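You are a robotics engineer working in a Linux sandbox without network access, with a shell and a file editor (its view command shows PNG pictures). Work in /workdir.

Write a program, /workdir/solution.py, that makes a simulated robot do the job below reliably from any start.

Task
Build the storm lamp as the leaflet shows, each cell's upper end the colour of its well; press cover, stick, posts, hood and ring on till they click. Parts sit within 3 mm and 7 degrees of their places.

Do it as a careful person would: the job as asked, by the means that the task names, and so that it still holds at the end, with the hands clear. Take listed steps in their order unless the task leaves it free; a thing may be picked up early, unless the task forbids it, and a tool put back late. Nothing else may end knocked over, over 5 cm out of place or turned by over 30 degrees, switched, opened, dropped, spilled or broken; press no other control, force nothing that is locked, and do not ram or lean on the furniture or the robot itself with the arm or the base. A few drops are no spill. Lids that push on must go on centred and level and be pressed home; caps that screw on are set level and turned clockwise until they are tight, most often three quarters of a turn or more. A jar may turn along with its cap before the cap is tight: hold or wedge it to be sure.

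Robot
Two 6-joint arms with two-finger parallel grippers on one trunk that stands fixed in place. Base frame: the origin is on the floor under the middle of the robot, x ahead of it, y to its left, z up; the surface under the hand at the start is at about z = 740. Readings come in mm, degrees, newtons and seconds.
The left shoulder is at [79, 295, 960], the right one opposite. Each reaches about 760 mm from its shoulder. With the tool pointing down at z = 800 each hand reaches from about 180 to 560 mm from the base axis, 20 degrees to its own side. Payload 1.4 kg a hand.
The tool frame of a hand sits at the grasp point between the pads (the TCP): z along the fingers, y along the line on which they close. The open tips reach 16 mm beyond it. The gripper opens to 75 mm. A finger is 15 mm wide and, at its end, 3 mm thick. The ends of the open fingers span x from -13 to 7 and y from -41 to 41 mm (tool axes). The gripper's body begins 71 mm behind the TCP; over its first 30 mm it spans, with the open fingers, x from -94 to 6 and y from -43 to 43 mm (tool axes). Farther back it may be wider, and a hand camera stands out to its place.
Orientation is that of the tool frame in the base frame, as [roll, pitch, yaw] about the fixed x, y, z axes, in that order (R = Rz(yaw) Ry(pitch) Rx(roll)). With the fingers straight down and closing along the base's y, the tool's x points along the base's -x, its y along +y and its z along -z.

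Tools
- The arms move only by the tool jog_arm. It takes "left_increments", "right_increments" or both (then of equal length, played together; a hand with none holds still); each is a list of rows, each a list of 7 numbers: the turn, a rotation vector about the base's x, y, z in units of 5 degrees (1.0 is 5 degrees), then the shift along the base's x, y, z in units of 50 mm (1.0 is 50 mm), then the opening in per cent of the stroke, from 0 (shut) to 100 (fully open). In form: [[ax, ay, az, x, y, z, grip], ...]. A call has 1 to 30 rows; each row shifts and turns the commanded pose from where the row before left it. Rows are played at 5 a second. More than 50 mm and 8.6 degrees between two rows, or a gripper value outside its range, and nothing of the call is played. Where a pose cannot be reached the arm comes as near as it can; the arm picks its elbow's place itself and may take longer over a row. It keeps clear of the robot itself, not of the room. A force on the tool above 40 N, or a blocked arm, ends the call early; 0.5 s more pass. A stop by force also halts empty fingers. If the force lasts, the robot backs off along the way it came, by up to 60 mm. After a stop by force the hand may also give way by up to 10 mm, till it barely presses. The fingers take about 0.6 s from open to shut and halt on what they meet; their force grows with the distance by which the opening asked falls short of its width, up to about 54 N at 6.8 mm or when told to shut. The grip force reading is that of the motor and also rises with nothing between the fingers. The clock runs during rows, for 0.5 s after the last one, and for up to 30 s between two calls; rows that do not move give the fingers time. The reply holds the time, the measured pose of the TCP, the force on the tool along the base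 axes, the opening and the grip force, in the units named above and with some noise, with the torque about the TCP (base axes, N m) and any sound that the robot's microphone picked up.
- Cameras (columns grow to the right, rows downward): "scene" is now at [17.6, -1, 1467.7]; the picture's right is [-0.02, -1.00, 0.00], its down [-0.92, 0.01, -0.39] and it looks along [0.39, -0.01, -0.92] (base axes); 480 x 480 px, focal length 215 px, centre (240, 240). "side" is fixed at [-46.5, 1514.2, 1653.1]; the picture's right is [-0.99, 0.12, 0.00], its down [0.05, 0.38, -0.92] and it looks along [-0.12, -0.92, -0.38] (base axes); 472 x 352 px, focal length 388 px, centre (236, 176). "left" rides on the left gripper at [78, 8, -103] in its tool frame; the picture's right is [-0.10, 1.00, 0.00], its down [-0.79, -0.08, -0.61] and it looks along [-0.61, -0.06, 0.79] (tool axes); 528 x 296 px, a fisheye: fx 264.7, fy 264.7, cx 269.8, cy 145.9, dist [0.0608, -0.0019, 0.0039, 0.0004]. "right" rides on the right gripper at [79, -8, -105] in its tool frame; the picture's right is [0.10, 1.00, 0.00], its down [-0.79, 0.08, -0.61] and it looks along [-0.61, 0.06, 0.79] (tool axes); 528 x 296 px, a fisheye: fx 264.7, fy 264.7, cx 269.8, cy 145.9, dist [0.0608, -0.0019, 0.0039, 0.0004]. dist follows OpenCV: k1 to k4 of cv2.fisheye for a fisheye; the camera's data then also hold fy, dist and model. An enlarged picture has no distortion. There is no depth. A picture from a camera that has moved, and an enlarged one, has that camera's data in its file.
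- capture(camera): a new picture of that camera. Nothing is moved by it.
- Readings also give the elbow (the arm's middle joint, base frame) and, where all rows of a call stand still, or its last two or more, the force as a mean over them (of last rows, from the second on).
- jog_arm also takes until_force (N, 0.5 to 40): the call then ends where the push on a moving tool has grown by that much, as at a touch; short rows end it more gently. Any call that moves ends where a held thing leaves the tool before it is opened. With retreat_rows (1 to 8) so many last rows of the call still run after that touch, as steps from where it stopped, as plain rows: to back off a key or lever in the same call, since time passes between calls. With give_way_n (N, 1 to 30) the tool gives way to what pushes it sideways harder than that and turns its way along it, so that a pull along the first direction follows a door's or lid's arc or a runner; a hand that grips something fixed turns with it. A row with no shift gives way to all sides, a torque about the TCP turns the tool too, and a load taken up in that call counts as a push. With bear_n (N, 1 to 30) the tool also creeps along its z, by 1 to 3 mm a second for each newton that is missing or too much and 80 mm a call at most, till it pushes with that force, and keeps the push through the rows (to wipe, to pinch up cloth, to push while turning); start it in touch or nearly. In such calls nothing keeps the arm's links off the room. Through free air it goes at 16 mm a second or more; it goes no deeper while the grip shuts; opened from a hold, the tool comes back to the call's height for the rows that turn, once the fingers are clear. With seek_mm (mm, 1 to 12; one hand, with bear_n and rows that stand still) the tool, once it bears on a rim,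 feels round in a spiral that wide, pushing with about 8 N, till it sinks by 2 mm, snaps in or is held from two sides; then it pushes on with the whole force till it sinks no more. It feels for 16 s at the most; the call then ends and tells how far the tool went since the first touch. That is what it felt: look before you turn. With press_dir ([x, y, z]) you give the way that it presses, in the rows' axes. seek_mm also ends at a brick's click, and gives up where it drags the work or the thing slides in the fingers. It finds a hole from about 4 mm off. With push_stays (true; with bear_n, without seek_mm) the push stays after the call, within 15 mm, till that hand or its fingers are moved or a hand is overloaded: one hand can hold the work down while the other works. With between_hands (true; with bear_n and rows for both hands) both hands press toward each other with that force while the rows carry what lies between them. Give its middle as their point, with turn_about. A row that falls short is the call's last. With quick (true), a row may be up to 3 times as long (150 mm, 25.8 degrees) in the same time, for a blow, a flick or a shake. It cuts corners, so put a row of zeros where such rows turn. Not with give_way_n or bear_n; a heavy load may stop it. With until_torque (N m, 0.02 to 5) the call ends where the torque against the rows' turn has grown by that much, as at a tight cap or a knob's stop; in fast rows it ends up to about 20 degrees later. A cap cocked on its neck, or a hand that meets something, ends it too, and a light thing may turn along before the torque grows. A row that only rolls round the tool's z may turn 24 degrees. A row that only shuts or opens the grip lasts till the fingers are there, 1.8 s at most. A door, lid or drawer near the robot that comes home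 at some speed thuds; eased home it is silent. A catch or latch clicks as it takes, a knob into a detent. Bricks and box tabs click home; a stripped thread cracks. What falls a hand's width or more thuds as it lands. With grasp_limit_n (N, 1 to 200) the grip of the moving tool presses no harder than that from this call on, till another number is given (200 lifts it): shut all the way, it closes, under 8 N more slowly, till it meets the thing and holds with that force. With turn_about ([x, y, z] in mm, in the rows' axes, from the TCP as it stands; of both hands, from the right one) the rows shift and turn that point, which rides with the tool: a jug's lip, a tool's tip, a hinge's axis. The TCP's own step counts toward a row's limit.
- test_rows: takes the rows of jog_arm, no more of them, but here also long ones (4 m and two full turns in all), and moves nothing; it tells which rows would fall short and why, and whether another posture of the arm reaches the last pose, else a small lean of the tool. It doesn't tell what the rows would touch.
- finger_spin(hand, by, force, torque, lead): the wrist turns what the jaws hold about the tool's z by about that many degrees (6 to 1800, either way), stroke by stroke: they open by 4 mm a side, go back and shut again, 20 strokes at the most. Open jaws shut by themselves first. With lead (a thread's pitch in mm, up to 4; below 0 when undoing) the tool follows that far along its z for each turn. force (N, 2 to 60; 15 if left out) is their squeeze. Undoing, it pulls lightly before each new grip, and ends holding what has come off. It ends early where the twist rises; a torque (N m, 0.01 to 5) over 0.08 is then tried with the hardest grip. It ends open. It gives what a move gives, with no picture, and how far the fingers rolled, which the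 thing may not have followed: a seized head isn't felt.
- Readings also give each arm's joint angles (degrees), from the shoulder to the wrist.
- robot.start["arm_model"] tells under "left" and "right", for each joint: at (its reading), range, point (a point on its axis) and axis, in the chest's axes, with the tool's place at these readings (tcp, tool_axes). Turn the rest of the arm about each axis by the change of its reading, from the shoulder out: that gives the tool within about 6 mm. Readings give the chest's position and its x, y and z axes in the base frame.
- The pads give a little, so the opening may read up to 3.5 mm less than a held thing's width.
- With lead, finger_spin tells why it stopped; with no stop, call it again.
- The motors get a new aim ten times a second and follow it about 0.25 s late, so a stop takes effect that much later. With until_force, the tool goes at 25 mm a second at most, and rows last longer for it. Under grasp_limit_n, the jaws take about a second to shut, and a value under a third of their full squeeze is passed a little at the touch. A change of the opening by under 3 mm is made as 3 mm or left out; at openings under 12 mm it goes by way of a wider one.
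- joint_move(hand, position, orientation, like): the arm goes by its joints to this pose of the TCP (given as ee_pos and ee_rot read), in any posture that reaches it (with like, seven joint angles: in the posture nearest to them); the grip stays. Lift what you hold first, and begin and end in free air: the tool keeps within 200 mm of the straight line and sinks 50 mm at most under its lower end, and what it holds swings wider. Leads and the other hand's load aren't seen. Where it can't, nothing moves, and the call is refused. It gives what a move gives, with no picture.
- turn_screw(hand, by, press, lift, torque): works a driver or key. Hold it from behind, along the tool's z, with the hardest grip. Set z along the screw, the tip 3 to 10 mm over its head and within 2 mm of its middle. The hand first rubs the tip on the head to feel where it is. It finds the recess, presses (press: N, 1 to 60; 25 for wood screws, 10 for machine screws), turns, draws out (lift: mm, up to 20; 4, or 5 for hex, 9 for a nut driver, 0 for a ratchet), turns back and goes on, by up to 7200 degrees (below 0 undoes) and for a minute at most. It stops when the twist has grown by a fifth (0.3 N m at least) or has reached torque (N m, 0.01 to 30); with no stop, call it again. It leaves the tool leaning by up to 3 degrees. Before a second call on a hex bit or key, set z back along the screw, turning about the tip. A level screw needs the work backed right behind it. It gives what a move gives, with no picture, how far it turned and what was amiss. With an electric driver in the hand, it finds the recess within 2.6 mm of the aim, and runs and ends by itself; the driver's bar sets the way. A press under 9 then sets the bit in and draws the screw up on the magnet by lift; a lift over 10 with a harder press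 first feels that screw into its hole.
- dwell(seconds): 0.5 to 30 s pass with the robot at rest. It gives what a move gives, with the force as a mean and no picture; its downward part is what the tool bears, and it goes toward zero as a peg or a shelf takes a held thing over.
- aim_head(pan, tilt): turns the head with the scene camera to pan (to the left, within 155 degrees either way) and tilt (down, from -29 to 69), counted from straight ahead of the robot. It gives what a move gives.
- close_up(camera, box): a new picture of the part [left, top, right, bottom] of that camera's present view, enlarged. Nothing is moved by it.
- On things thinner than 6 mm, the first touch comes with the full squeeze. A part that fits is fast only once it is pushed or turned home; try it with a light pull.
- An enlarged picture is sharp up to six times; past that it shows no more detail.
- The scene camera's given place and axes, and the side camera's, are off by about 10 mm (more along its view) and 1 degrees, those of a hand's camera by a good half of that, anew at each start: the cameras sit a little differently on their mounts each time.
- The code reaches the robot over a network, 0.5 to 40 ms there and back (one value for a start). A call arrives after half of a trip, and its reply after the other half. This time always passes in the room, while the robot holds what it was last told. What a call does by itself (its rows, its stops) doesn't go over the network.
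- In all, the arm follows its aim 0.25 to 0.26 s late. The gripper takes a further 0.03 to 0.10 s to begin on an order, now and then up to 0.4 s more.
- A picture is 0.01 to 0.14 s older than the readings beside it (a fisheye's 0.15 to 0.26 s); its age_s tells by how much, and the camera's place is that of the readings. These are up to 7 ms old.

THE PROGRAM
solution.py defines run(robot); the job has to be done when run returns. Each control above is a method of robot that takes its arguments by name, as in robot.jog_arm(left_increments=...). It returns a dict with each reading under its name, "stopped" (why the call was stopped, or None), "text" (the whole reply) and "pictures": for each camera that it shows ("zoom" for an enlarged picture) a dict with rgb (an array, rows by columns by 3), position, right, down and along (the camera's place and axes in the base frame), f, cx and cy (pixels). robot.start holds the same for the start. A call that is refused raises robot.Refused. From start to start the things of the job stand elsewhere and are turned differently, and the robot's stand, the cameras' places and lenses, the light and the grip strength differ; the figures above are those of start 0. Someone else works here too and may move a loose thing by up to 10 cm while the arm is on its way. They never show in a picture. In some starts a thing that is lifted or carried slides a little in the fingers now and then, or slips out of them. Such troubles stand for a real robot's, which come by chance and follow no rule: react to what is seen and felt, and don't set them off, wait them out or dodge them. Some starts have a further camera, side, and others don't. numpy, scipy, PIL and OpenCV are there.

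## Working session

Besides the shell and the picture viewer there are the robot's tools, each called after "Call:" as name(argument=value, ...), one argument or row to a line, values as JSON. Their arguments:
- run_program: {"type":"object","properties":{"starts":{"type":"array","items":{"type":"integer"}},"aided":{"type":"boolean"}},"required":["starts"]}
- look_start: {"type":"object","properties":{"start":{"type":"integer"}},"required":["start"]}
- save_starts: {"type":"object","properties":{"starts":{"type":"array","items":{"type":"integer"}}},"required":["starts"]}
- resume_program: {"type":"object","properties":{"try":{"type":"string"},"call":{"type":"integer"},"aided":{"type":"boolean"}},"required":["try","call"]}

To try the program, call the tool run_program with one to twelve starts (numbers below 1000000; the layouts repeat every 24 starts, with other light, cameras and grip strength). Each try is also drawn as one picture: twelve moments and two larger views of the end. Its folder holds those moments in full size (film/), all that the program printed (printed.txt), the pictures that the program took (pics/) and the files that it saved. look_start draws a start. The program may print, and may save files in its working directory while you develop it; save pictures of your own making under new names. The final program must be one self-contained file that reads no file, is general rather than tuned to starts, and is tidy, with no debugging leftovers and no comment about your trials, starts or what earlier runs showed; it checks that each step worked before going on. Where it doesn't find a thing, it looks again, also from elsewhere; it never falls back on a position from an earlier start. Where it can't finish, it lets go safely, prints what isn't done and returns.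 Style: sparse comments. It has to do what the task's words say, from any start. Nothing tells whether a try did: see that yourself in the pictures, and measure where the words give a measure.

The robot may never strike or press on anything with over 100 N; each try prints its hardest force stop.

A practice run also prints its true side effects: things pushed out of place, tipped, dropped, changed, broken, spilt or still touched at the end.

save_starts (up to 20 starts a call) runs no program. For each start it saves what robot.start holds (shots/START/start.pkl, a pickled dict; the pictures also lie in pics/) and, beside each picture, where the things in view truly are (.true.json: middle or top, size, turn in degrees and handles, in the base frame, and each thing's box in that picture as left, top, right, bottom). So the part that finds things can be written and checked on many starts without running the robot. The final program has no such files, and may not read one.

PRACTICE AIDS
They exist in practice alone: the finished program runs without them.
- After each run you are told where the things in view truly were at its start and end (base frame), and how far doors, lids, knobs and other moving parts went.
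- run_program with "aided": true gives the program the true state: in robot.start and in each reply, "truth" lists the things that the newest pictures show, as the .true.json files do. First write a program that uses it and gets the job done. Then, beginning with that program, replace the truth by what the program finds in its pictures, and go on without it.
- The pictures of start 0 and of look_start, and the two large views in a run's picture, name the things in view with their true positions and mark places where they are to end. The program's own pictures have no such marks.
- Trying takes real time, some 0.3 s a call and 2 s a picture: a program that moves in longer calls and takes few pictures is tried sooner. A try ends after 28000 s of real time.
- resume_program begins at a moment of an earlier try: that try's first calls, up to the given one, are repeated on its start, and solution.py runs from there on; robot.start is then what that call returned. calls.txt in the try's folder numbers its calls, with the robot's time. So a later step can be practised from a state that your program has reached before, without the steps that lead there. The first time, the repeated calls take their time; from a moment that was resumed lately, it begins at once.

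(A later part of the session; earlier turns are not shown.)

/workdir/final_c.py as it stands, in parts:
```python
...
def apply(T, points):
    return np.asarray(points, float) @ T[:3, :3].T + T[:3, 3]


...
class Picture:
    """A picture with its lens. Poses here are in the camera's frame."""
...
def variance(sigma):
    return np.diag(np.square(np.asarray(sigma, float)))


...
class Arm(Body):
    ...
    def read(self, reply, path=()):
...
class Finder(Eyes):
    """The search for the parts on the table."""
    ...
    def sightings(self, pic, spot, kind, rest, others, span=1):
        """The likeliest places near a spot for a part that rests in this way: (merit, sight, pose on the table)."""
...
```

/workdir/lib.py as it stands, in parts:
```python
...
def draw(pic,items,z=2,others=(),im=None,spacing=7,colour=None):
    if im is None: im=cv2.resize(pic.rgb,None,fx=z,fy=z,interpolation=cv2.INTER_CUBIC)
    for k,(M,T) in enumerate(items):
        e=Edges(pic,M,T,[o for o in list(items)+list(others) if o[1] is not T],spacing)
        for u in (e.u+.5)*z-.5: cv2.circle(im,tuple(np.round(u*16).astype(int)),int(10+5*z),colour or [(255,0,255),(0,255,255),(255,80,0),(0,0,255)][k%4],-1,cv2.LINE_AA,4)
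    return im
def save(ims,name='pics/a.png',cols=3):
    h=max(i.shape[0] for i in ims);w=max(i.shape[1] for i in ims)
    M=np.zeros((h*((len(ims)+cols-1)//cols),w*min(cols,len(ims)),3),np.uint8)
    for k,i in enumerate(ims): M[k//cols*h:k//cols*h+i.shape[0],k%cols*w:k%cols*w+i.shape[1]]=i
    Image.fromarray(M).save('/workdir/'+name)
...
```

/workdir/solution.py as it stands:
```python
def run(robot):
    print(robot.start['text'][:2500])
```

```bash
cd /workdir && cp final_c.py solution.py && cp -r src src_bak11 && cat src/c_parts.py src/d_vision.py
```

```text
# ---------------------------------------------------------------- the parts (mm, z from the foot)

POST_X, WELL_XY, HOOP = 39.5, 18.5, 42.5
WELLS = [(WELL_XY, WELL_XY), (-WELL_XY, WELL_XY), (-WELL_XY, -WELL_XY), (WELL_XY, -WELL_XY)]
# The board's holes: x, y, radius and the height of the floor.
HOLES = ([(x, y, 14, 5) for x in (-100, -35) for y in (-40, 40)]
         + [(35, -40, 5.5, 9), (35, 40, 5.5, 9), (100, -40, 5.5, 9), (100, 40, 8.5, 6)])


def box(xs, ys, zs):
    return list(itertools.product(xs, ys, zs))


KEY = "K", box((-7.5, 7.5), (-43, -47.5), (12, 30)) + box((-4, 4), (-43, -47.5), (34,))
ARROW = "K", [(x, y, z) for x, y in ((0, -44), (6, -34), (-6, -34)) for z in (39, 40.1)]


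def marked_shape(body, turned, block):
    """A round body with marks on it that tell how it is turned."""
    shape = Shape([(0, 0, body)] + turned, [block])
    shape.marks = Shape(turned, [block])
    return shape


def base_shape(colours):
    body = (0, 0, "Y", 46, 0, "Y", 46, 25.6, "Y", 42.8, 25.6, "Y", 42.8, 32.1, "Y", 41.4, 33.7, "Y", 0, 33.7)
    rims = [(x, y, (16, 33.75, colour, 13.6, 33.75, "-", 0, 33.75)) for (x, y), colour in zip(WELLS, colours)]
    return marked_shape(body, rims, KEY)


def cell_shape(top):
    foot, low, high, dot = ("K", 9, 39, 3.6) if top == "R" else ("R", 11, 41, 6.1)
    return Shape([(0, 0, (0, 0, foot, 12, 0, foot, 13, 1, foot, 13, low, "B", 13, high, top,
                          13, 49, top, 12, 50, top, dot, 50, "W", 0, 50))])


def cover_shape():
    body = (0, 0, "Y", 46, 0, "Y", 46, 39, "Y", 45, 40, "Y", 32.6, 40, "Y", 32.6, 47, "Y", 30.8, 47, "Y", 29.6, 46,
            "Y", 29.6, 40, "Y", 11.9, 40, "K", 11.9, 60, "K", 6.6, 60, "K", 5.1, 58.5, "K.", 5.1, 45)
    socket = (6.4, 40, "K", 6.4, 50, "K", 4.5, 50, "K", 3.4, 48.8, "K.", 3.4, 40)
    return marked_shape(body, [(POST_X, 0, socket), (-POST_X, 0, socket)], ARROW)


def stick_shape():
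    bands = [v for i in range(4) for v in ("-", 8, 30 + 9 * i, "Y", 8, 34.2 + 9 * i)]
    return Shape([(0, 0, (0, 0, "-", 4, 0, "-", 5, 1, "-", 5, 12, "-", 8, 12, *bands,
                          "-", 8, 68, "W", 6, 70, "W", 0, 70))])


def hood_shape():
    body = (0, 0, "Y", 48, 0, "Y", 48, 5, "Y", 47, 6, "Y", 31, 6, "Y", 19, 16.2, "Y", 19, 32, "Y",
            6.6, 32, "Y", 5.1, 30.5, "-.", 5.1, 20)
    eye = (7.45, 6.05, "K", 3.4, 6.05, "-", 0, 6.05)
    return Shape([(0, 0, body), (POST_X, 0, eye), (-POST_X, 0, eye)])


def board_shape():
    holes = [(x, y, (r, 18.05, "-", 0, 18.05)) for x, y, r, _ in HOLES]
    return Shape(holes, [("Y", box((-130, 130), (-70, 70), (0, 18)))])


@functools.lru_cache
def hand_shape(width, whole):
    """The fingers in the tool's frame; whole, also the rest of the gripper."""
    cuts = ((14, 7, -4.7, 3), (-5, 4.5, -24.4, 7.3), (-42, 6, -55.4, 20.5), (-58, 6, -90, 25))[:4 if whole else 3]
    half = width / 2 - 0.4
    blocks = [("K", [corner for z, near, far, thick in pair
                     for corner in box((near, far), (s * (half + (16 - z) / 20), s * (half + thick)), (z,))])
              for s in (1, -1) for pair in zip(cuts, cuts[1:])]
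    if whole:
        return Shape([(-44, 0, (0, -200, "K", 30, -200, "K", 30, -101))],
                     blocks + [("K", box((-94, 6), (-45, 45), (-101, -66)))])
    shape = Shape([], blocks, plain=True)
    shape.lines = [line for line in shape.lines if line[0][2] != line[1][2] or line[0][2] > 0]
    return shape


SHAPES = {
    "robot": Shape([], [("-", box((-250, 153), (-400, 400), (830, 895)))]),
    "board": board_shape(),
    "base": base_shape("RKRK"),
    "cover": cover_shape(),
    "hood": hood_shape(),
    "stick": stick_shape(),
    "red cell": cell_shape("R"),
    "black cell": cell_shape("K"),
    "reflector": Shape([(0, 0, (0, 0, "-", 24.5, 0, "-", 25.4, 3, "-", 15.9, 14, "-", 15.9, 26, "-",
                                12.5, 26, "-.", 12.5, 0))]),
    "globe": Shape([(0, 0, (26.5, 1, "-", 28.9, 1, "-", 28.9, 88.6, "W", 26.5, 88.6, "-.", 26.5, 1))]),
    "post": Shape([(0, 0, (0, 0, "-", 3.3, 0, "-", 3.3, 9, "-", 5, 9, "-", 5, 89, "-", 3.3, 89, "-",
                           3.3, 97, "-", 2.3, 98, "W", 0, 98))]),
    "ring": Shape([(0, 0, (0, 0, "K", 4, 0, "K", 5, 1, "K", 5, 11.8, "K", 10, 11.8, "K", 10, 24.1, "K", 0, 24.1))],
                  hoop=(HOOP, 18.85, 2.9)),
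}

CELLS = ("red cell", "black cell")
COUNTS = {"board": 1, "base": 1, "cover": 1, "hood": 1, "globe": 1, "reflector": 1, "ring": 1,
          "red cell": 2, "black cell": 2}
MARKS = {"base": (Shape([], [KEY]), 90), "cover": (Shape([], [ARROW]), 180)}

# Parts on their side: the tilt, the height of the middle, the width at the grip and its place along the part.
SIDES = {"red cell": (90, 13, 26, 13), "black cell": (90, 13, 26, 13), "stick": (90, 8, 16, 26),
         "post": (90, 5, 10, 47), "globe": (90, 28.5, 57, 30), "ring": (100.6, 8.6, 20, 17.5)}
LYING = {kind: pose(turn([tilt, 0, 0]), height * UP) @ pose(p=-SHAPES[kind].middle)
         for kind, (tilt, height, *_) in SIDES.items()}

# Rough bulk for keeping clear: x, y, half length, half width, radius, from z, to z.
BULK = {
    "board": [(0, 0, 129, 69, 1, 0, 18)],
    "base": [(0, 0, 0, 0, 46, 0, 33.4)],
    "cover": [(0, 0, 0, 0, 46, 0, 40), (0, 0, 0, 0, 12, 40, 60), (0, 0, 0, 0, 32.6, 40, 42),
              (POST_X, 0, 0, 0, 6.5, 40, 50), (-POST_X, 0, 0, 0, 6.5, 40, 50)],
    "hood": [(0, 0, 0, 0, 48, 0, 6), (0, 0, 0, 0, 19, 6, 32)],
    "stick": [(0, 0, 0, 0, 8, 0, 70)],
    "red cell": [(0, 0, 0, 0, 13, 0, 50)],
    "black cell": [(0, 0, 0, 0, 13, 0, 50)],
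    "reflector": [(0, 0, 0, 0, 25, 0, 8), (0, 0, 0, 0, 16, 8, 26)],
    "globe": [(0, 0, 0, 0, 28.5, 0, 89)],
    "post": [(0, 0, 0, 0, 5, 0, 98)],
    "ring": [(0, 0, 0, 0, 10, 0, 24), (0, 0, 19, 0, 3, 24, 64.5)],
}

# Width at the grip, height of the fingertips on the part, squeeze (N).
GRIPS = {"cover": (24, 44, 200), "hood": (38, 18, 200), "stick": (16, 50, 200),
         "red cell": (26, 35, 200), "black cell": (26, 35, 200), "reflector": (31.5, 16, 20), "globe": (57, 72, 20),
         "post": (10, 80, 200), "ring": (44, 35, 200)}

# What takes each part and the height of its seat on that. Then heights over the seat: where
# the part enters, where it comes to rest unpressed, and from where it comes straight down.
SEATS = {
    "red cell": ("base", 6, 27.7, 0, 45),
    "black cell": ("base", 6, 27.7, 0, 45),
    "cover": ("base", 25.7, 8, 2.5, 46),
    "stick": ("cover", 49, 11, 7.5, 28),
    "reflector": ("cover", 40, 20, 0, 94),
    "globe": ("cover", 40.5, 6.5, 0, 95),
    "post": ("cover", 41, 9, 4, 28),
    "hood": ("cover", 130.3, 8.7, 4.5, 24),
    "ring": ("hood", 20, 12, 8, 28),
}
CLICKS = ("cover", "stick", "post", "hood", "ring")
TOPPLES = ("stick", "post", "ring")
KEYED = ("base", "cover", "hood", "ring")
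BROAD = ("base", "cover", "globe", "hood")


def lies(kind, T):
    return kind in SIDES and tilt_of(T) > 55


# ---------------------------------------------------------------- pictures

class Picture:
    """A picture with its lens. Poses here are in the camera's frame."""

    def __init__(self, data):
        self.rgb, self.f, self.dist = data["rgb"], data["f"], data.get("dist")
        self.centre = np.array([data["cx"], data["cy"]]) - 0.5
        self.limit = np.array(self.rgb.shape[1::-1]) - 1
        axes = np.array([data["right"], data["down"], data["along"]]).T
        self.read = pose(Rotation.from_matrix(axes).as_matrix(), data["position"])
        smooth = cv2.GaussianBlur(self.rgb.astype(np.float32), (0, 0), 0.7)
        r, g, b = cv2.split(smooth)
        top = smooth.max(2)
        v = top + 15
        green = cv2.GaussianBlur((g - (r + b) / 2) / v, (0, 0), 0.7)
        self.tone = np.dstack([16 * np.sqrt(smooth + 8), 150 * green])
        red = step(((r - g) / v - 0.2) / 0.1) * step((0.16 - (g - b) / v) / 0.08)
        yellow = step((r - 0.92 * g) / v / 0.07) * step(((g - b) / v - 0.17) / 0.15)
        black = step((0.3 - (top - smooth.min(2)) / v) / 0.12) * step((140 - top) / 70) * step((0.06 - green) / 0.045)
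        blue = step(((b - r) / v - 0.12) / 0.12)
        white = step((smooth.min(2) - 150) / 70)
        self.kinds = np.dstack([0 * r, yellow, black, red, blue, white])
        self.maps = {}

    def pixel(self, P):
        if self.dist is None:
            return self.centre + self.f * P[..., :2] / np.maximum(P[..., 2:], 1e-3)
        r = np.hypot(P[..., 0], P[..., 1]) + 1e-9
        t = np.arctan2(r, P[..., 2])
        return self.centre + (self.f * t * np.polyval([*self.dist[::-1], 1], t * t) / r)[..., None] * P[..., :2]

    def ray(self, u):
        d = (np.asarray(u, float) - self.centre) / self.f
        if self.dist is None:
            return unit(np.concatenate([d, np.ones_like(d[..., :1])], -1))
        r = np.linalg.norm(d, axis=-1, keepdims=True) + 1e-9
        t = r
        for _ in range(6):
            t = r / np.polyval([*self.dist[::-1], 1], t * t)
        return np.concatenate([d / r * np.sin(t), np.cos(t)], -1)

    def shows(self, u, margin=2):
        return ((u >= margin) & (u <= self.limit - margin)).all(-1)

    def edge_map(self, direction, one, other):
        """At half size: how well each place suits an edge from one colour to another."""
        if not self.maps:
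            half = cv2.resize(self.tone, None, fx=0.5, fy=0.5, interpolation=cv2.INTER_AREA)
            self.maps["slopes"] = cv2.Sobel(half, -1, 1, 0) / 8, cv2.Sobel(half, -1, 0, 1) / 8
            self.maps["kinds"] = self.kinds[::2, ::2]
        key = direction, one, other
        if key not in self.maps:
            c, s = np.float32(np.cos(direction * np.pi / 8)), np.float32(np.sin(direction * np.pi / 8))
            if direction % 8 not in self.maps:
                gx, gy = self.maps["slopes"]
                g = np.linalg.norm(gx * c + gy * s, axis=2) - np.linalg.norm(gy * c - gx * s, axis=2)
                g = np.maximum(g - 0.3, 0)
                self.maps[direction % 8] = g / (g + 4)
            shift = round(1.6 * s), round(1.6 * c)
            sides = [np.roll(self.maps["kinds"][..., k], (sign * shift[0], sign * shift[1]), (0, 1))
                     for sign in (1, -1) for k in (one, other)]
            worth = self.maps[direction % 8] * suits(*sides, one == other, one == 0)
            self.maps[key] = cv2.GaussianBlur(worth, (0, 0), 0.9)
        return self.maps[key]


def suits(a_before, b_before, a_after, b_after, same, unknown):
    """How well the colours on both sides agree with an edge from a to b."""
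    crease = np.where(unknown, 0.6, 0.2 + 0.45 * np.minimum(a_before, a_after))
    border = 0.1 + 0.9 * step(3 * (a_before - b_before - a_after + b_after) - 0.1)
    return np.where(same, crease, border).astype(np.float32)


class Edges:
    """The edges of a shape that a picture should show when the shape is at T."""

    def __init__(self, pic, shape, T, others=(), spacing=6):
        eye = inv(T)[:3, 3]
        mm = norm(shape.middle - eye) / pic.f
        P, along, faces = shape.outline(eye, spacing * mm)
        u = pic.pixel(apply(T, P))
        ok = pic.shows(u) & (apply(T, P)[:, 2] > 20)
        self.share = ok.mean()
        P, along, faces, u = P[ok], along[ok], faces[ok], u[ok]
        side = unit(np.cross(P - eye, along)) * min(0.3, mm)
        rays = unit(np.vstack([P - side, P + side]) - eye)
        depth, face = shape.cast(eye, rays)
        stuff = shape.stuff[face]
        free = face[:len(P)] != face[len(P):]
        for other, S in others:
            D = inv(S) @ T
            d, f = other.cast(apply(D, eye), rays @ D[:3, :3].T)
            front = d < depth - 0.2
            depth[front], face[front], stuff[front] = d[front], -2, other.stuff[f[front]]
        depth, face, stuff = depth.reshape(2, -1), face.reshape(2, -1), stuff.reshape(2, -1)
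        own = (face == faces[:, 0]) | (face == faces[:, 1])
        ok = own.any(0) & (face[0] != face[1]) & (own | (depth > np.linalg.norm(P - eye, axis=1) - 2)).all(0)
        if shape.plain:
            ok &= np.isinf(depth).any(0) | (face == -2).any(0)
        self.share *= ok.sum() / max(1, free.sum())
        self.T, self.P, self.u, self.stuff, self.mm = T, P[ok], u[ok], stuff[:, ok], mm
        self.contour = (own[0].astype(int) - own[1])[ok]
        t = unit(pic.pixel(apply(T, self.P + 0.1 * along[ok])) - self.u)
        n = np.c_[-t[:, 1], t[:, 0]]
        self.n = n * np.sign(((pic.pixel(apply(T, self.P + side[ok])) - self.u) * n).sum(1))[:, None]
        self.pic = pic

    def rates(self):
        """Pixels across each edge for each of the six nudges."""
        moved = [self.pic.pixel(apply(nudge(self.T, 0.01 * e), self.P)) for e in np.eye(6)]
        return np.stack([((u - self.u) * self.n).sum(1) * 100 for u in moved], 1)

    def across(self, image, offsets, aside=0):
        q = self.u + aside * self.n[:, ::-1] * [1, -1]
        q = (q[:, None] + offsets[None, :, None] * self.n[:, None]).astype(np.float32)
        return cv2.remap(image, q[..., 0], q[..., 1], cv2.INTER_LINEAR, borderMode=cv2.BORDER_REPLICATE)

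    def steps(self, reach, most):
        """The clearest steps of colour across each edge: offset in pixels and worth."""
        s = np.arange(-reach - 3, reach + 3.01, 0.5)
        tone = sum(self.across(self.pic.tone, s, aside) for aside in (-1.5, 0, 1.5)) / 3
        g = np.linalg.norm(tone[:, 2:] - tone[:, :-2], axis=2)
        before, mid, after = g[:, 4:-6], g[:, 5:-5], g[:, 6:-4]
        offset = s[6:-6] + 0.25 * (before - after) / np.minimum(before + after - 2 * mid, -1e-6)
        kinds, rows = self.across(self.pic.kinds, s), np.arange(len(self.u))
        a, b = kinds[rows, :, self.stuff[0]], kinds[rows, :, self.stuff[1]]
        worth = suits(a[:, 1:-11], b[:, 1:-11], a[:, 11:-1], b[:, 11:-1],
                      (self.stuff[0] == self.stuff[1])[:, None], (self.stuff[0] == 0)[:, None])
        sharp = np.maximum(mid - np.minimum(g[:, :-10], g[:, 10:]) - 0.8, 0)
        worth = worth * ((mid > before) & (mid >= after)) * sharp / (sharp + 4)
        best = np.argsort(-worth, axis=1)[:, :most]
        worth = np.take_along_axis(worth, best, 1)
        return np.where(worth > 0, np.take_along_axis(offset, best, 1), 99), worth

    def slide(self, reach):
        """The score of the edges at each shift, in steps of two pixels."""
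        n = int(reach / 2) + 1
        total = np.zeros((2 * n + 1, 2 * n + 1), np.float32)
        bins = np.round(np.arctan2(self.n[:, 1], self.n[:, 0]) * 8 / np.pi).astype(int) % 16
        for (x, y), direction, one, other in zip(np.round((self.u - 0.5) / 2).astype(int), bins, *self.stuff):
            x0, y0 = max(0, x - n), max(0, y - n)
            part = self.pic.edge_map(direction, one, other)[y0:y + n + 1, x0:x + n + 1]
            total[y0 - y + n:, x0 - x + n:][:part.shape[0], :part.shape[1]] += part
        return total / max(len(self.u), 12)


class Sight:
    """A fitted pose, how well it agrees with the picture, and its information matrix."""

    def __init__(self, T, score=0.0, info=None, count=0):
        self.T, self.score, self.count = T, score, count
        self.info = np.zeros((6, 6)) if info is None else info


def settle(edges, prior, spread, starts):
    """Robust linear fit of the edges from many starts; prior is (nudge, information)."""
    J = edges.rates()
    centre, stiff = prior
    offset, worth = edges.steps(int(np.clip(3 * spread + 2, 3, 30)), 6 if spread > 2 else 3)
    tries = np.random.default_rng(0).multivariate_normal(np.zeros(6), np.linalg.inv(stiff), starts)
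    tries *= np.minimum(1, 1.5 * spread / (np.sqrt(((tries @ J.T) ** 2).mean(1)) + 1e-9))[:, None]
    tries[0] = 0
    JJ = (J[:, :, None] * J[:, None, :]).reshape(len(J), 36)
    for width in np.geomspace(max(0.9, spread / 2), 0.8, 9):
        pull = worth * np.exp(-0.5 * ((offset - (tries @ J.T)[..., None]) / width) ** 2)
        pick = pull.argmax(2)
        aim, pull = offset[np.arange(len(J)), pick], pull.max(2)
        weight = pull / width ** 2 / 4
        tries = np.linalg.solve((weight @ JJ).reshape(-1, 6, 6) + stiff,
                                ((weight * aim) @ J + stiff @ centre)[..., None])[..., 0]
    merit = pull.sum(1) / 4 - 0.5 * (((tries - centre) @ stiff) * (tries - centre)).sum(1)
    best = merit.argmax()
    # Blur and glare widen or narrow a contour, so its width says little about depth.
    G = np.c_[J, edges.contour]
    info = G.T @ (pull[best][:, None] * G) / 2 + np.diag([0] * 6 + [8])
    info = info[:6, :6] - np.outer(info[6, :6], info[6, :6]) / info[6, 6]
    return Sight(nudge(edges.T, tries[best]), pull[best].sum() / max(len(J), 12), info, len(J))


def refine(pic, shape, T, sigma, others=(), spread=4.0, start=None):
    """Fit a shape that is expected at T and lies within a few pixels of start."""
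    stiff = sigma if np.ndim(sigma) == 2 else np.diag(1 / np.square(np.asarray(sigma, float)))
    sight = Sight(T if start is None else start)
    for width, starts, spacing in ((spread, 40, 8), (min(spread, 2), 16, 6), (1, 1, 5)):
        edges = Edges(pic, shape, sight.T, others, spacing)
        if len(edges.u) < 8:
            return Sight(T)
        sight = settle(edges, (gap(sight.T, T), stiff), width, starts)
    return sight


def search(pic, shape, guesses, reach, others=(), keep=1):
    """Slide each guessed pose over the picture by up to reach mm; the best few (score, pose)."""
    found = []
    for T in guesses:
        edges = Edges(pic, shape, T, others, 8)
        scores = edges.slide(reach / edges.mm)
        n, middle = len(scores) // 2, apply(T, shape.middle)
        for _ in range(keep):
            y, x = np.unravel_index(scores.argmax(), scores.shape)
            ray = pic.ray(pic.pixel(middle) + 2 * np.array([x - n, y - n]))
            found.append((float(scores[y, x]), pose(T[:3, :3], T[:3, 3] + ray * norm(middle) - middle)))
            cv2.circle(scores, (int(x), int(y)), 4, -1, -1)
    return sorted(found, key=lambda f: -f[0])[:keep]
```

```bash
cd /workdir && sed -n '/def furnish/,$p' src/g_room.py; cat lib.py; cat ed.py
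```

```text
    def furnish(self, reached=()):
        """The table, the robot and the unseen room round it; the leaflets behind the parts; whatever is beside them."""
        self.furniture = [prism(at(), 500, 0, 1500, 1500, 0, TABLE - 200, TABLE),
                          prism(at(), -50, 0, 200, 400, 0, 830, 893),
                          prism(at(), 10, 0, 0, 0, 45, 893, 1500),
                          prism(at(), -630, 0, 500, 1500, 0, 0, 2000)]
        self.furniture += [prism(at(), -370, y, 500, 500, 0, 0, 2000) for y in (910, -910)]
        if self.area is None:
            self.furniture += [prism(at(), 500, 0, 1500, 1500, 0, TABLE, TABLE + 140),
                               prism(at(), 650, 0, 200, 1500, 0, TABLE, 1020)]
            return
        self.reached += list(reached)
        bounds = np.vstack([self.area, *(points - [16, 0] for points in self.reached)])
        (_, right), (far, left) = bounds.min(0), bounds.max(0)
        foot = at(far + 18, self.leaflet, TABLE)
        self.furniture += [prism(foot @ pose(turn([0, 30, 0])), 50, 0, 50, 250, 0, 0, 315)]
        self.furniture += [prism(foot @ pose(turn([0, 6, 0])), 112, y, 100, 400, 0, 0, 274) for y in (585, -585)]
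        self.furniture += [prism(at(z=TABLE), 400, y, 400, 200, 0, 0, 85) for y in (left + 235, right - 235)]

    def get(self, *kinds):
        return [part for part in self.parts if part.kind in kinds]

    def obstacles(self, *skip):
        return self.furniture + [piece for part in self.parts if part not in skip and part.parent not in self.arms
                                 for piece in bulk(part)]

    def clearance(self, arm, q, obstacles, held=None):
        """Room to the obstacles, and to the margin that the robot keeps between a hand and its own body."""
        centres, radii = arm_balls(arm, q, held)
        T = arm.chain.shoulder @ arm.chain.pose(q)
        guard = GUARD[:, :3] @ np.swapaxes(T[..., :3, :3], -1, -2) + T[..., None, :3, 3]
        body = [prism(arm.chain.shoulder, 0, 0, 0, 0, 50, 0, 120), prism(at(), -50, 0, 200, 400, 0, 798, 854)]
        return np.minimum((distances(centres, obstacles) - radii).min(-1),
                          (distances(guard, body) - GUARD[:, 3]).min(-1) - 8)

    def elbow_room(self, arm, q, held=None):
        other = self.other(arm)
        return apart(arm_balls(arm, q, held), arm_balls(other, other.q))

    def raised(self, arm, q, height):
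        """A posture that holds the tool higher, leaning and drawn in where it must be."""
        T = arm.pose_at(q)
        out = turn([0, 0, q[0]])
        for lean, back in ((0, 0), (10, 10), (20, 20), (30, 30), (45, 40), (60, 50)):
            high = arm.posture(pose(turn(-lean * out[:, 1]) @ T[:3, :3], T[:3, 3] + height * UP - back * out[:, 0]))
            if arm.chain.slack(high) > 5:
                return high
        return q

    def routes(self, arm, goal):
        heights = (0, 35, 70, 110, 160)
        ups, downs = ([q] + [self.raised(arm, q, h) for h in heights[1:]] for q in (arm.q, goal))
        ways = [[arm.q, up, down, goal] for up in ups for down in downs]
        yield from sorted(ways, key=lambda way: even_path(arm.chain, way, 100)[1])
        for count in range(300):
            up, down = (side[self.random.integers(4)] for side in (ups, downs))
            vias = up + (down - up) * np.sort(self.random.random(1 + count % 2))[:, None]
            vias += self.random.normal([0, -12, -5, -10, 0, 0], [18, 15, 15, 20, 12, 20], vias.shape)
            if arm.chain.slack(vias).min() > 5:
                yield [arm.q, up, *vias, down, goal]

    def level_routes(self, arm, goal):
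        """Ways that keep a carried part level and low: straight or round something, rising at once or late."""
        A, B = arm.place() @ arm.load.T, arm.pose_at(goal) @ arm.load.T
        a, b, spin = A[:3, 3], B[:3, 3], turn_of(B @ inv(A))
        along, far = unit(b - a)[:2], norm((b - a)[:2])
        heights = {round(z) for z in (a[2], b[2], *(min(a[2], b[2]) + np.array([12, 28, 50])))}
        for z, aside, late in itertools.product(heights, (0, 35, -35, 70, -70, 110, -110), (0, 95)):
            if far > 1.2 * (abs(aside) + late) and (not late or z < b[2] - 10):
                top, end = max(z, b[2]), b[:2] - late * unit(along)
                middle = (a[:2] + end) / 2 + aside * unit(along)[::-1] * [1, -1]
                corners = np.array([a, [*a[:2], z], [*middle, z], [*end, z], [*end, top], [*b[:2], top], b])
                points = np.vstack([np.linspace(p, q, int(norm(q - p) / 30) + 2)[1:]
                                    for p, q in zip(corners, corners[1:])])
                gone = np.cumsum(np.linalg.norm(np.diff([a, *points], axis=0) * [1, 1, 0.2], axis=1) + 1e-3)
                poses = np.array([pose(turn(spin * s) @ A[:3, :3], p) for p, s in zip(points, gone / gone[-1])])
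                q = arm.posture(poses @ inv(arm.load.T))
                if arm.chain.slack(q).min() > 3 and np.abs(np.diff([arm.q, *q], axis=0)).max() < 60:
                    yield [arm.q, *q[:-1], goal]

    def plan_travel(self, arm, goal):
        """A clear path with room to spare: with a load low and slow, else over the tops of loose parts."""
        if arm.chain.slack(goal) < 0:
            return None
        obstacles, found, loaded = self.obstacles(), [], arm.load is not None
        level = list(self.level_routes(arm, goal)) if loaded else []
        for count, corners in enumerate(itertools.chain(level, self.routes(arm, goal)), -len(level)):
            path, length = even_path(arm.chain, corners, 12)
            centres, radii = arm_balls(arm, path)
            room = np.minimum(self.clearance(arm, path, obstacles), self.elbow_room(arm, path))
            low = (centres[..., 2] - radii).min(-1) - TABLE

            def lack(have, most, rate, axes):
                ends = [have[end] + rate * np.linalg.norm((centres - centres[end])[:, 0, :axes], axis=1)
                        for end in (0, -1)]
                return max(0, (np.minimum(most, np.minimum(*ends)) - have).max() - 2)

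            if lack(room, 9, 0.1, 3) == 0:
                risk = 40 * lack(room, 22, 0.3, 3) + (0 if loaded else 10 * lack(low, 95, 0.8, 2))
                found.append((length * (low.mean() / 40 + (count >= 0) if loaded else 1) + risk, count, corners))
                if count >= 0 and risk < 30 or count > 30 and len(found) > 5:
                    break
        for _, _, corners in sorted(found)[:4]:
            path = even_path(arm.chain, corners, 16 if loaded else 36)[0][1:]
            if arm.allowed(path):
                return path

    def travel(self, arm, goal, *later):
        """Take an arm to a posture, first parking the other one if it is in the way there or later."""
        if arm.chain.slack(np.array([goal, *later])).min() < 0:
            raise Trouble("out of the %s arm's reach" % arm.side)
        needed = np.array([goal, *later, *(np.linspace(arm.q, goal, 8) if arm.load else ())])
        path = self.plan_travel(arm, goal) if self.elbow_room(arm, needed).min() > (30 if arm.load else 5) else None
        if path is None:
            self.park(self.other(arm))
            path = self.plan_travel(arm, goal)
        if path is None:
            raise Trouble("no clear way for the %s arm" % arm.side)
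        arm.drive(path)

    def park(self, arm):
        """Take an arm to its own side, if need be after the other one."""
        for one in (arm, self.other(arm), arm):
            out = np.sign(one.parent.T[1, 3])
            paths = (self.plan_travel(one, np.array([out * heading, 0, -8, -20, 0, 0])) for heading in (10, -10, 30))
            path = next((path for path in paths if path is not None), None)
            if path is not None:
                one.drive(path)
                if one is arm:
                    return
        raise Trouble("the %s arm cannot get out of the way" % arm.side)
import glob,pickle,sys,time,os
_src=''.join(open(f).read() for f in sorted(glob.glob('/workdir/src/*.py')))
open('/tmp/_lamp_%d.py'%os.getuid(),'w').write(_src)
exec(compile(_src,'/tmp/_lamp_%d.py'%os.getuid(),'exec'))
from PIL import Image
np.set_printoptions(precision=2,suppress=True,linewidth=160)
def draw(pic,items,z=2,others=(),im=None,spacing=7,colour=None):
    if im is None: im=cv2.resize(pic.rgb,None,fx=z,fy=z,interpolation=cv2.INTER_CUBIC)
    for k,(M,T) in enumerate(items):
        e=Edges(pic,M,T,[o for o in list(items)+list(others) if o[1] is not T],spacing)
        for u in (e.u+.5)*z-.5: cv2.circle(im,tuple(np.round(u*16).astype(int)),int(10+5*z),colour or [(255,0,255),(0,255,255),(255,80,0),(0,0,255)][k%4],-1,cv2.LINE_AA,4)
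    return im
def save(ims,name='pics/a.png',cols=3):
    h=max(i.shape[0] for i in ims);w=max(i.shape[1] for i in ims)
    M=np.zeros((h*((len(ims)+cols-1)//cols),w*min(cols,len(ims)),3),np.uint8)
    for k,i in enumerate(ims): M[k//cols*h:k//cols*h+i.shape[0],k%cols*w:k%cols*w+i.shape[1]]=i
    Image.fromarray(M).save('/workdir/'+name)
def bundle(build,par,free,views,Ls=(3,2.5,2,1.5,1.2,1,1,1),pw=None):
    par=dict(par); Ts=[v[1] for v in views]; N=len(free)+6*len(views)
    for L in Ls:
        Js=[];Os=[];Ws=[]; M=build(par); Ms=[(build({**par,k:par[k]+1e-3}),build({**par,k:par[k]-1e-3})) for k in free]
        for i,v in enumerate(views):
            pic=v[0]; T=Ts[i]; e=Edges(pic,M,T,v[2] if len(v)>2 else (),4); eye=inv(T)[:3,3]
            J=np.zeros((len(e.u),N)); J[:,len(free)+6*i:][:,:6]=e.rates()
            from scipy.spatial import cKDTree
            for j,Mk in enumerate(Ms):
                for sg,M2 in zip((1,-1),Mk):
                    P2=M2.outline(eye,4*e.mm)[0]; d,ix=cKDTree(P2).query(e.P)
                    col=((pic.pixel(apply(T,P2[ix]))-e.u)*e.n).sum(1)*1e3*sg
                    J[d<.01,j]=col[d<.01]
            o,w=e.steps(int(3*L+2),4); Js.append(J);Os.append(o);Ws.append(w)
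        J=np.vstack(Js);o=np.vstack(Os);w=np.vstack(Ws);d=np.zeros(N)
        for _ in range(8):
            pull=w*np.exp(-.5*((o-(J@d)[:,None])/L)**2); aim=o[np.arange(len(o)),pull.argmax(1)]; W=pull.max(1)
            d=np.linalg.solve(J.T@(W[:,None]*J)+np.diag(np.r_[np.full(len(free),3.),np.tile(pw or [.3]*6,len(views))]),J.T@(W*aim))
        for j,k in enumerate(free): par[k]+=d[j]
        Ts=[nudge(T,d[len(free)+6*i:][:6]) for i,T in enumerate(Ts)]
    return par,Ts,W.mean()
NAMES={'lamp base':'base','cell cover':'cover','lamp hood':'hood','light stick':'stick','reflector':'reflector','clear globe':'globe','guard post':'post','carrying ring':'ring','lamp parts board':'board'}
def true_poses(truth):
    out=[]
    for t in (truth['things'] if isinstance(truth,dict) else truth):
        n=NAMES.get(t['name'])
        if t['name']=='lamp cell': n='red cell' if t['tilt']<90 else 'black cell'
        if not n: continue
        T=at(*t['centre'],t['yaw'])
        if n=='ring': T=T@pose(turn([t['tilt'],0,0]))
        T=T@at(y=1 if n=='base' else 0,z=-t['size'][2]/2)
        out.append((n,T,t))
    return out
def load_fit(f):
    d=pickle.load(open(f,'rb')); d['pic']=Picture({**d['data'],'rgb':cv2.imdecode(d['data']['png'],1)}); return d
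def sub(f,a,b,n=1):
    f='/workdir/src/'+f if '/' not in f else f
    s=open(f).read(); assert s.count(a)==n,(f,a,s.count(a)); open(f,'w').write(s.replace(a,b))
def cut(f,a,b,new):
    f='/workdir/src/'+f
    s=open(f).read(); i=s.index(a); j=s.index(b,i) if b else len(s); open(f,'w').write(s[:i]+new+s[j:])
```

```bash
cd /workdir && cat > u1.py <<'E'
from lib import *
import json
d='runs/050_start91/pics/'
def load(n):
    j=json.load(open(d+n+'.json')); j['rgb']=np.array(Image.open(d+n+'.png').convert('RGB')); return Picture(j)
class C:
    def __init__(s,T): s.T=T
    def place(s): return s.T
    def doubt(s): return variance([2,2,2,.5,.5,.5])
class A: pass
f=Finder.__new__(Finder); f.parts=[]; f.attempt=1
ims=[]
for n in ['595','598','604','609','612','615','620','621','627','632','637','645','648','743']:
    pic=load(n+'_zoom'); pic.arm=A(); pic.arm.camera=C(pic.read)
    ray=pic.read[:3,:3]@pic.ray(np.array([264,264.])); spot=(pic.read[:3,3]+ray*(TABLE+20-pic.read[2,3])/ray[2])[:2]
    out=[];items=[]
    for rest in (at(),LYING['globe']):
        r=f.sightings(pic,spot,'globe',rest,[],1)
        if r: out.append((round(r[0][0],2),apply(r[0][2],SHAPES['globe'].middle).round())); items.append((SHAPES['globe'],r[0][1].T))
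    print(n,spot.round(),out); ims.append(cv2.resize(draw(pic,items,1),None,fx=.6,fy=.6,interpolation=cv2.INTER_AREA))
save(ims,'m.png',5)
E
python u1.py
```

```text
595 [ 501. -219.] [(np.float64(0.18), array([ 591., -296.,  785.])), (np.float64(0.31), array([ 592., -222.,  768.]))]
598 [ 615. -192.] [(np.float64(0.12), array([ 583., -184.,  785.])), (np.float64(0.17), array([ 690., -155.,  768.]))]
604 [ 576. -311.] [(np.float64(0.11), array([ 623., -214.,  785.])), (np.float64(0.2), array([ 642., -234.,  768.]))]
609 [659.  -9.] [(np.float64(0.14), array([ 690., -100.,  785.])), (np.float64(0.18), array([ 683., -102.,  768.]))]
612 [438. -72.] [(np.float64(0.15), array([452., -71., 785.])), (np.float64(0.21), array([510., -23., 768.]))]
615 [562. -95.] [(np.float64(0.19), array([454., -48., 785.])), (np.float64(0.23), array([ 700., -183.,  768.]))]
620 [ 378. -402.] [(np.float64(0.14), array([ 448., -495.,  785.])), (np.float64(0.23), array([ 443., -341.,  768.]))]
621 [640. -46.] [(np.float64(0.12), array([552.,  18., 785.])), (np.float64(0.19), array([672.,  53., 768.]))]
627 [ 647. -191.] [(np.float64(0.1), array([ 716., -199.,  785.])), (np.float64(0.2), array([ 600., -219.,  768.]))]
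632 [ 652. -199.] [(np.float64(0.19), array([ 617., -127.,  785.])), (np.float64(0.34), array([ 604., -146.,  768.]))]
637 [ 669. -209.] [(np.float64(0.16), array([ 603., -218.,  785.])), (np.float64(0.3), array([ 707., -220.,  768.]))]
645 [ 613. -129.] [(np.float64(0.13), array([ 597., -188.,  785.])), (np.float64(0.33), array([ 616., -221.,  768.]))]
648 [ 630. -198.] [(np.float64(0.15), array([ 614., -297.,  785.])), (np.float64(0.28), array([ 611., -223.,  768.]))]
743 [633. -11.] [(np.float64(0.16), array([569., 386., 785.])), (np.float64(0.12), array([735., 111., 768.]))]
```

View /workdir/m.png

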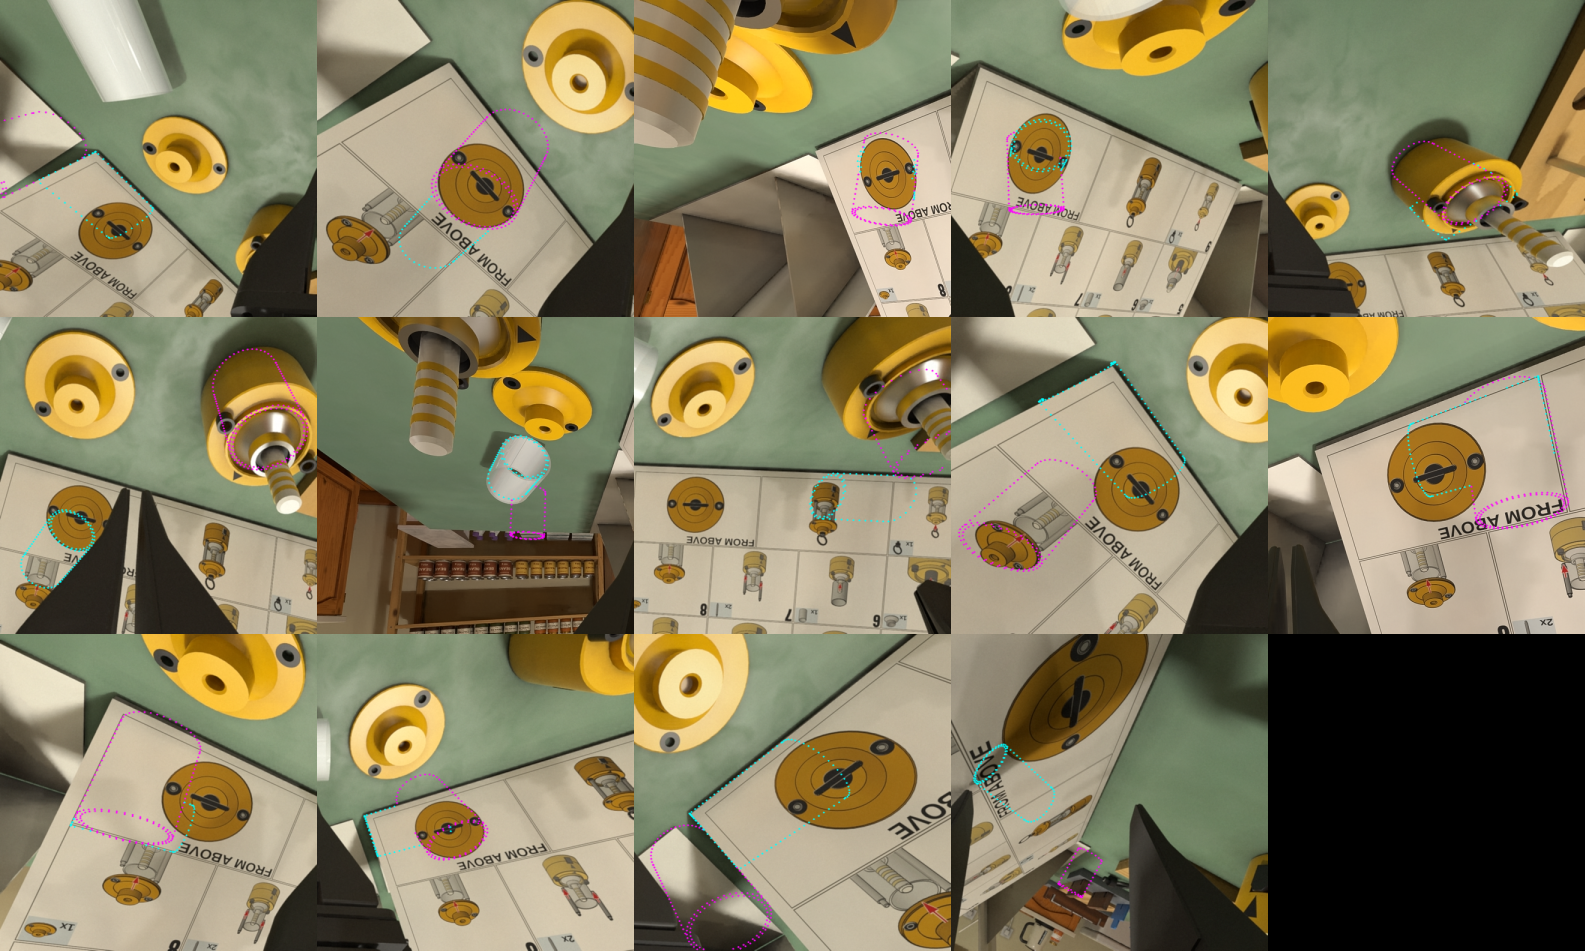

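```bash
cd /workdir && grep -h "RESULT" runs/03[1-9]*/log.txt runs/04*/log.txt 2>/dev/null | grep -v cell | cut -c1-170; grep -l "globe" runs/033*/log.txt runs/034*/log.txt | head -20; cat src/i_find.py | grep -n "say\|note\|mind\|mark(" | head -20; cat mk.py
```

```text
410 RESULT cover found 7 calls est [ 314. -313.  770.] tilt 0 true ([318.0, -313.0, 770.0], 0) | ok (0)
458 RESULT stick found 8 calls est [428.  92. 767.] tilt 90 true ([437.0, 90.0, 766.0], 90) | again: no place for the stick
515 RESULT ring found 14 calls est [284. -53. 748.] tilt 100 true ([288.0, -52.0, 748.0], 101) | again: no place for the ring
557 RESULT globe found 7 calls est [ 450. -434.  785.] tilt 0 true ([453.0, -435.0, 784.0], 0) | ok (0)
604 RESULT reflector found 7 calls est [ 335. -462.  753.] tilt 0 true ([335.0, -462.0, 753.0], 0) | ok (0)
259 RESULT reflector found 7 calls est [ 434. -153.  753.] tilt 0 true ([441.0, -142.0, 753.0], 0) | ok (1)
316 RESULT hood found 13 calls est [ 470. -139.  776.] tilt 26 true ([479.0, -127.0, 775.0], 25) | ok (0)
541 RESULT globe found 201 calls est [695. 292. 768.] tilt 90 true ([-1.0, -291.0, 28.0], 90) | again: no grasp
730 RESULT ring found 14 calls est [420.  -3. 749.] tilt 100 true ([424.0, 9.0, 748.0], 101) | ok (1)
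760 RESULT stick found 10 calls est [546. -38. 748.] tilt 90 true ([553.0, -21.0, 748.0], 90) | again: no grasp
297 RESULT cover found 14 calls est [ 217. -149.  770.] tilt 0 true ([211.0, -152.0, 770.0], 0) | ok (0)
358 RESULT post found 31 calls est [376. 164. 798.] tilt 9 true ([361.0, 170.0, 798.0], 0) | ok (0)
405 RESULT reflector found 8 calls est [ 353. -312.  753.] tilt 0 true ([337.0, -311.0, 753.0], 0) | ok (0)
460 RESULT globe found 36 calls est [ 551. -358.  769.] tilt 89 true ([413.0, -326.0, 784.0], 0) | again: no grasp
532 RESULT hood found 52 calls est [309. -60. 753.] tilt 147 true ([390.0, -143.0, 756.0], 0) | again: no grasp
345 RESULT stick LOST 105 calls est [196.  66. 716.] tilt 78 true [([228.0, 914.0, 8.0], 90)]
387 RESULT ring found 17 calls est [409.  25. 740.] tilt 74 true ([418.0, 12.0, 748.0], 101) | again: no grasp
432 RESULT post found 9 calls est [408.  70. 763.] tilt 90 true ([404.0, 72.0, 763.0], 90) | ok (0)
484 RESULT reflector found 13 calls est [ 436. -122.  753.] tilt 0 true ([433.0, -118.0, 753.0], 0) | ok (0)
530 RESULT hood found 7 calls est [ 443. -202.  756.] tilt 0 true ([441.0, -198.0, 756.0], 0) | ok (0)
461 RESULT reflector found 12 calls est [440. -63. 789.] tilt 0 true ([434.0, -64.0, 787.0], 0) | ok (0)
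507 RESULT cover found 7 calls est [ 335. -311.  770.] tilt 0 true ([329.0, -308.0, 770.0], 0) | ok (0)
554 RESULT hood found 7 calls est [ 370. -200.  756.] tilt 0 true ([364.0, -199.0, 756.0], 0) | ok (0)
650 RESULT globe found 20 calls est [ 554. -215.  769.] tilt 89 true ([458.0, -116.0, 798.0], 46) | ok (1)
730 RESULT cover LOST 210 calls est [148. 205. 795.] tilt 79 true [([211.0, -132.0, 773.0], 160)]
776 RESULT stick found 12 calls est [421.  34. 794.] tilt 0 true ([465.0, 100.0, 781.0], 0) | ok (0)
861 RESULT ring: first take: the ring is not where it should be
927 RESULT globe found 7 calls est [ 326. -166.  769.] tilt 90 true ([455.0, -431.0, 784.0], 0) | ok (1)
424 RESULT stick found 10 calls est [403. 177. 794.] tilt 0 true ([415.0, 200.0, 781.0], 0) | ok (0)
680 RESULT post found 70 calls est [445.  42. 774.] tilt 63 true ([350.0, 120.0, 798.0], 0) | again: the post is not where it should be
728 RESULT reflector found 7 calls est [ 278. -284.  753.] tilt 0 true ([282.0, -284.0, 753.0], 0) | ok (0)
820 RESULT globe found 29 calls est [ 418. -285.  769.] tilt 90 true ([424.0, -331.0, 784.0], 0) | ok (0)
517 RESULT reflector found 10 calls est [ 415. -210.  756.] tilt 9 true ([425.0, -200.0, 757.0], 9) | ok (0)
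572 RESULT hood found 12 calls est [444. -77. 792.] tilt 0 true ([451.0, -67.0, 790.0], 0) | ok (0)
632 RESULT globe found 12 calls est [451. -71. 821.] tilt 0 true ([458.0, -62.0, 819.0], 0) | ok (0)
695 RESULT ring found 12 calls est [363.  73. 763.] tilt 92 true ([361.0, 81.0, 762.0], 92) | ok (0)
443 RESULT hood found 14 calls est [366.   6. 792.] tilt 0 true ([363.0, 6.0, 790.0], 0) | ok (0)
607 RESULT reflector found 45 calls est [315. -47. 769.] tilt 99 true ([314.0, -46.0, 764.0], 98) | again: the reflector is not where it should be
774 RESULT ring found 12 calls est [452. 142. 757.] tilt 61 true ([448.0, 142.0, 760.0], 61) | again: the ring is not where it should be
855 RESULT stick found 30 calls est [402.  56. 749.] tilt 90 true ([402.0, 56.0, 748.0], 90) | again: the stick is not where it should be
395 RESULT stick found 12 calls est [466. 123. 795.] tilt 0 true ([461.0, 125.0, 793.0], 0) | ok (0)
473 RESULT ring found 32 calls est [419. -17. 748.] tilt 100 true ([413.0, -16.0, 748.0], 101) | ok (0)
519 RESULT post found 17 calls est [400.  58. 808.] tilt 0 true ([396.0, 61.0, 807.0], 1) | ok (0)
568 RESULT reflector found 7 calls est [ 324. -325.  753.] tilt 0 true ([322.0, -323.0, 753.0], 0) | ok (0)
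runs/033_start16/log.txt
runs/033_start19/log.txt
runs/033_start4/log.txt
runs/033_start8/log.txt
runs/034_start12/log.txt
runs/034_start16/log.txt
runs/034_start18/log.txt
runs/034_start19/log.txt
runs/034_start22/log.txt
runs/034_start8/log.txt
178:        self.say("survey", [(part.kind, round(part.merit, 2)) for part in self.parts])
217:            self.say("inspect", part.kind, [round(find[0], 2) for find in finds], kind)
242:            self.say("pin", part.kind, good, part.place()[:3, 3], tilt_of(part.place()))
264:        self.say("marks", part.kind, {k: round(v, 2) for k, v in scores.items()})
274:            self.say("wells", red * 10)
295:        self.say("find", kind, np.array(spot), merit, *[v for m, S in fallen for v in (m, S[:3, 3], tilt_of(S))])
# builds the self-contained program
import glob,re,ast,sys
s=''.join(open(f).read() for f in sorted(glob.glob('/workdir/src/*.py')))
s=re.sub(r'    def (note|say|mind)\(self, \*\w+\):\n        pass\n\n','',s)
s=re.sub(r'(?m)^ *self\.(say|note|mark|mind)\(.*\n','',s)
s=s.replace('text = arm.drive([arm.posture','arm.drive([arm.posture')
s=s.replace('for cost, T, G, which in sorted','for _, T, G, which in sorted').replace('cost, arm, G, which = self.plan','_, arm, G, which = self.plan')
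s=re.sub(r'(?m)^ *self\.force = .*\n','',s)
ast.parse(s); assert not re.search(r'self\.(say|note|mark|mind)\(',s)
open(sys.argv[1] if len(sys.argv)>1 else '/workdir/solution.py','w').write(s); print(s.count('\n'),'lines')
```

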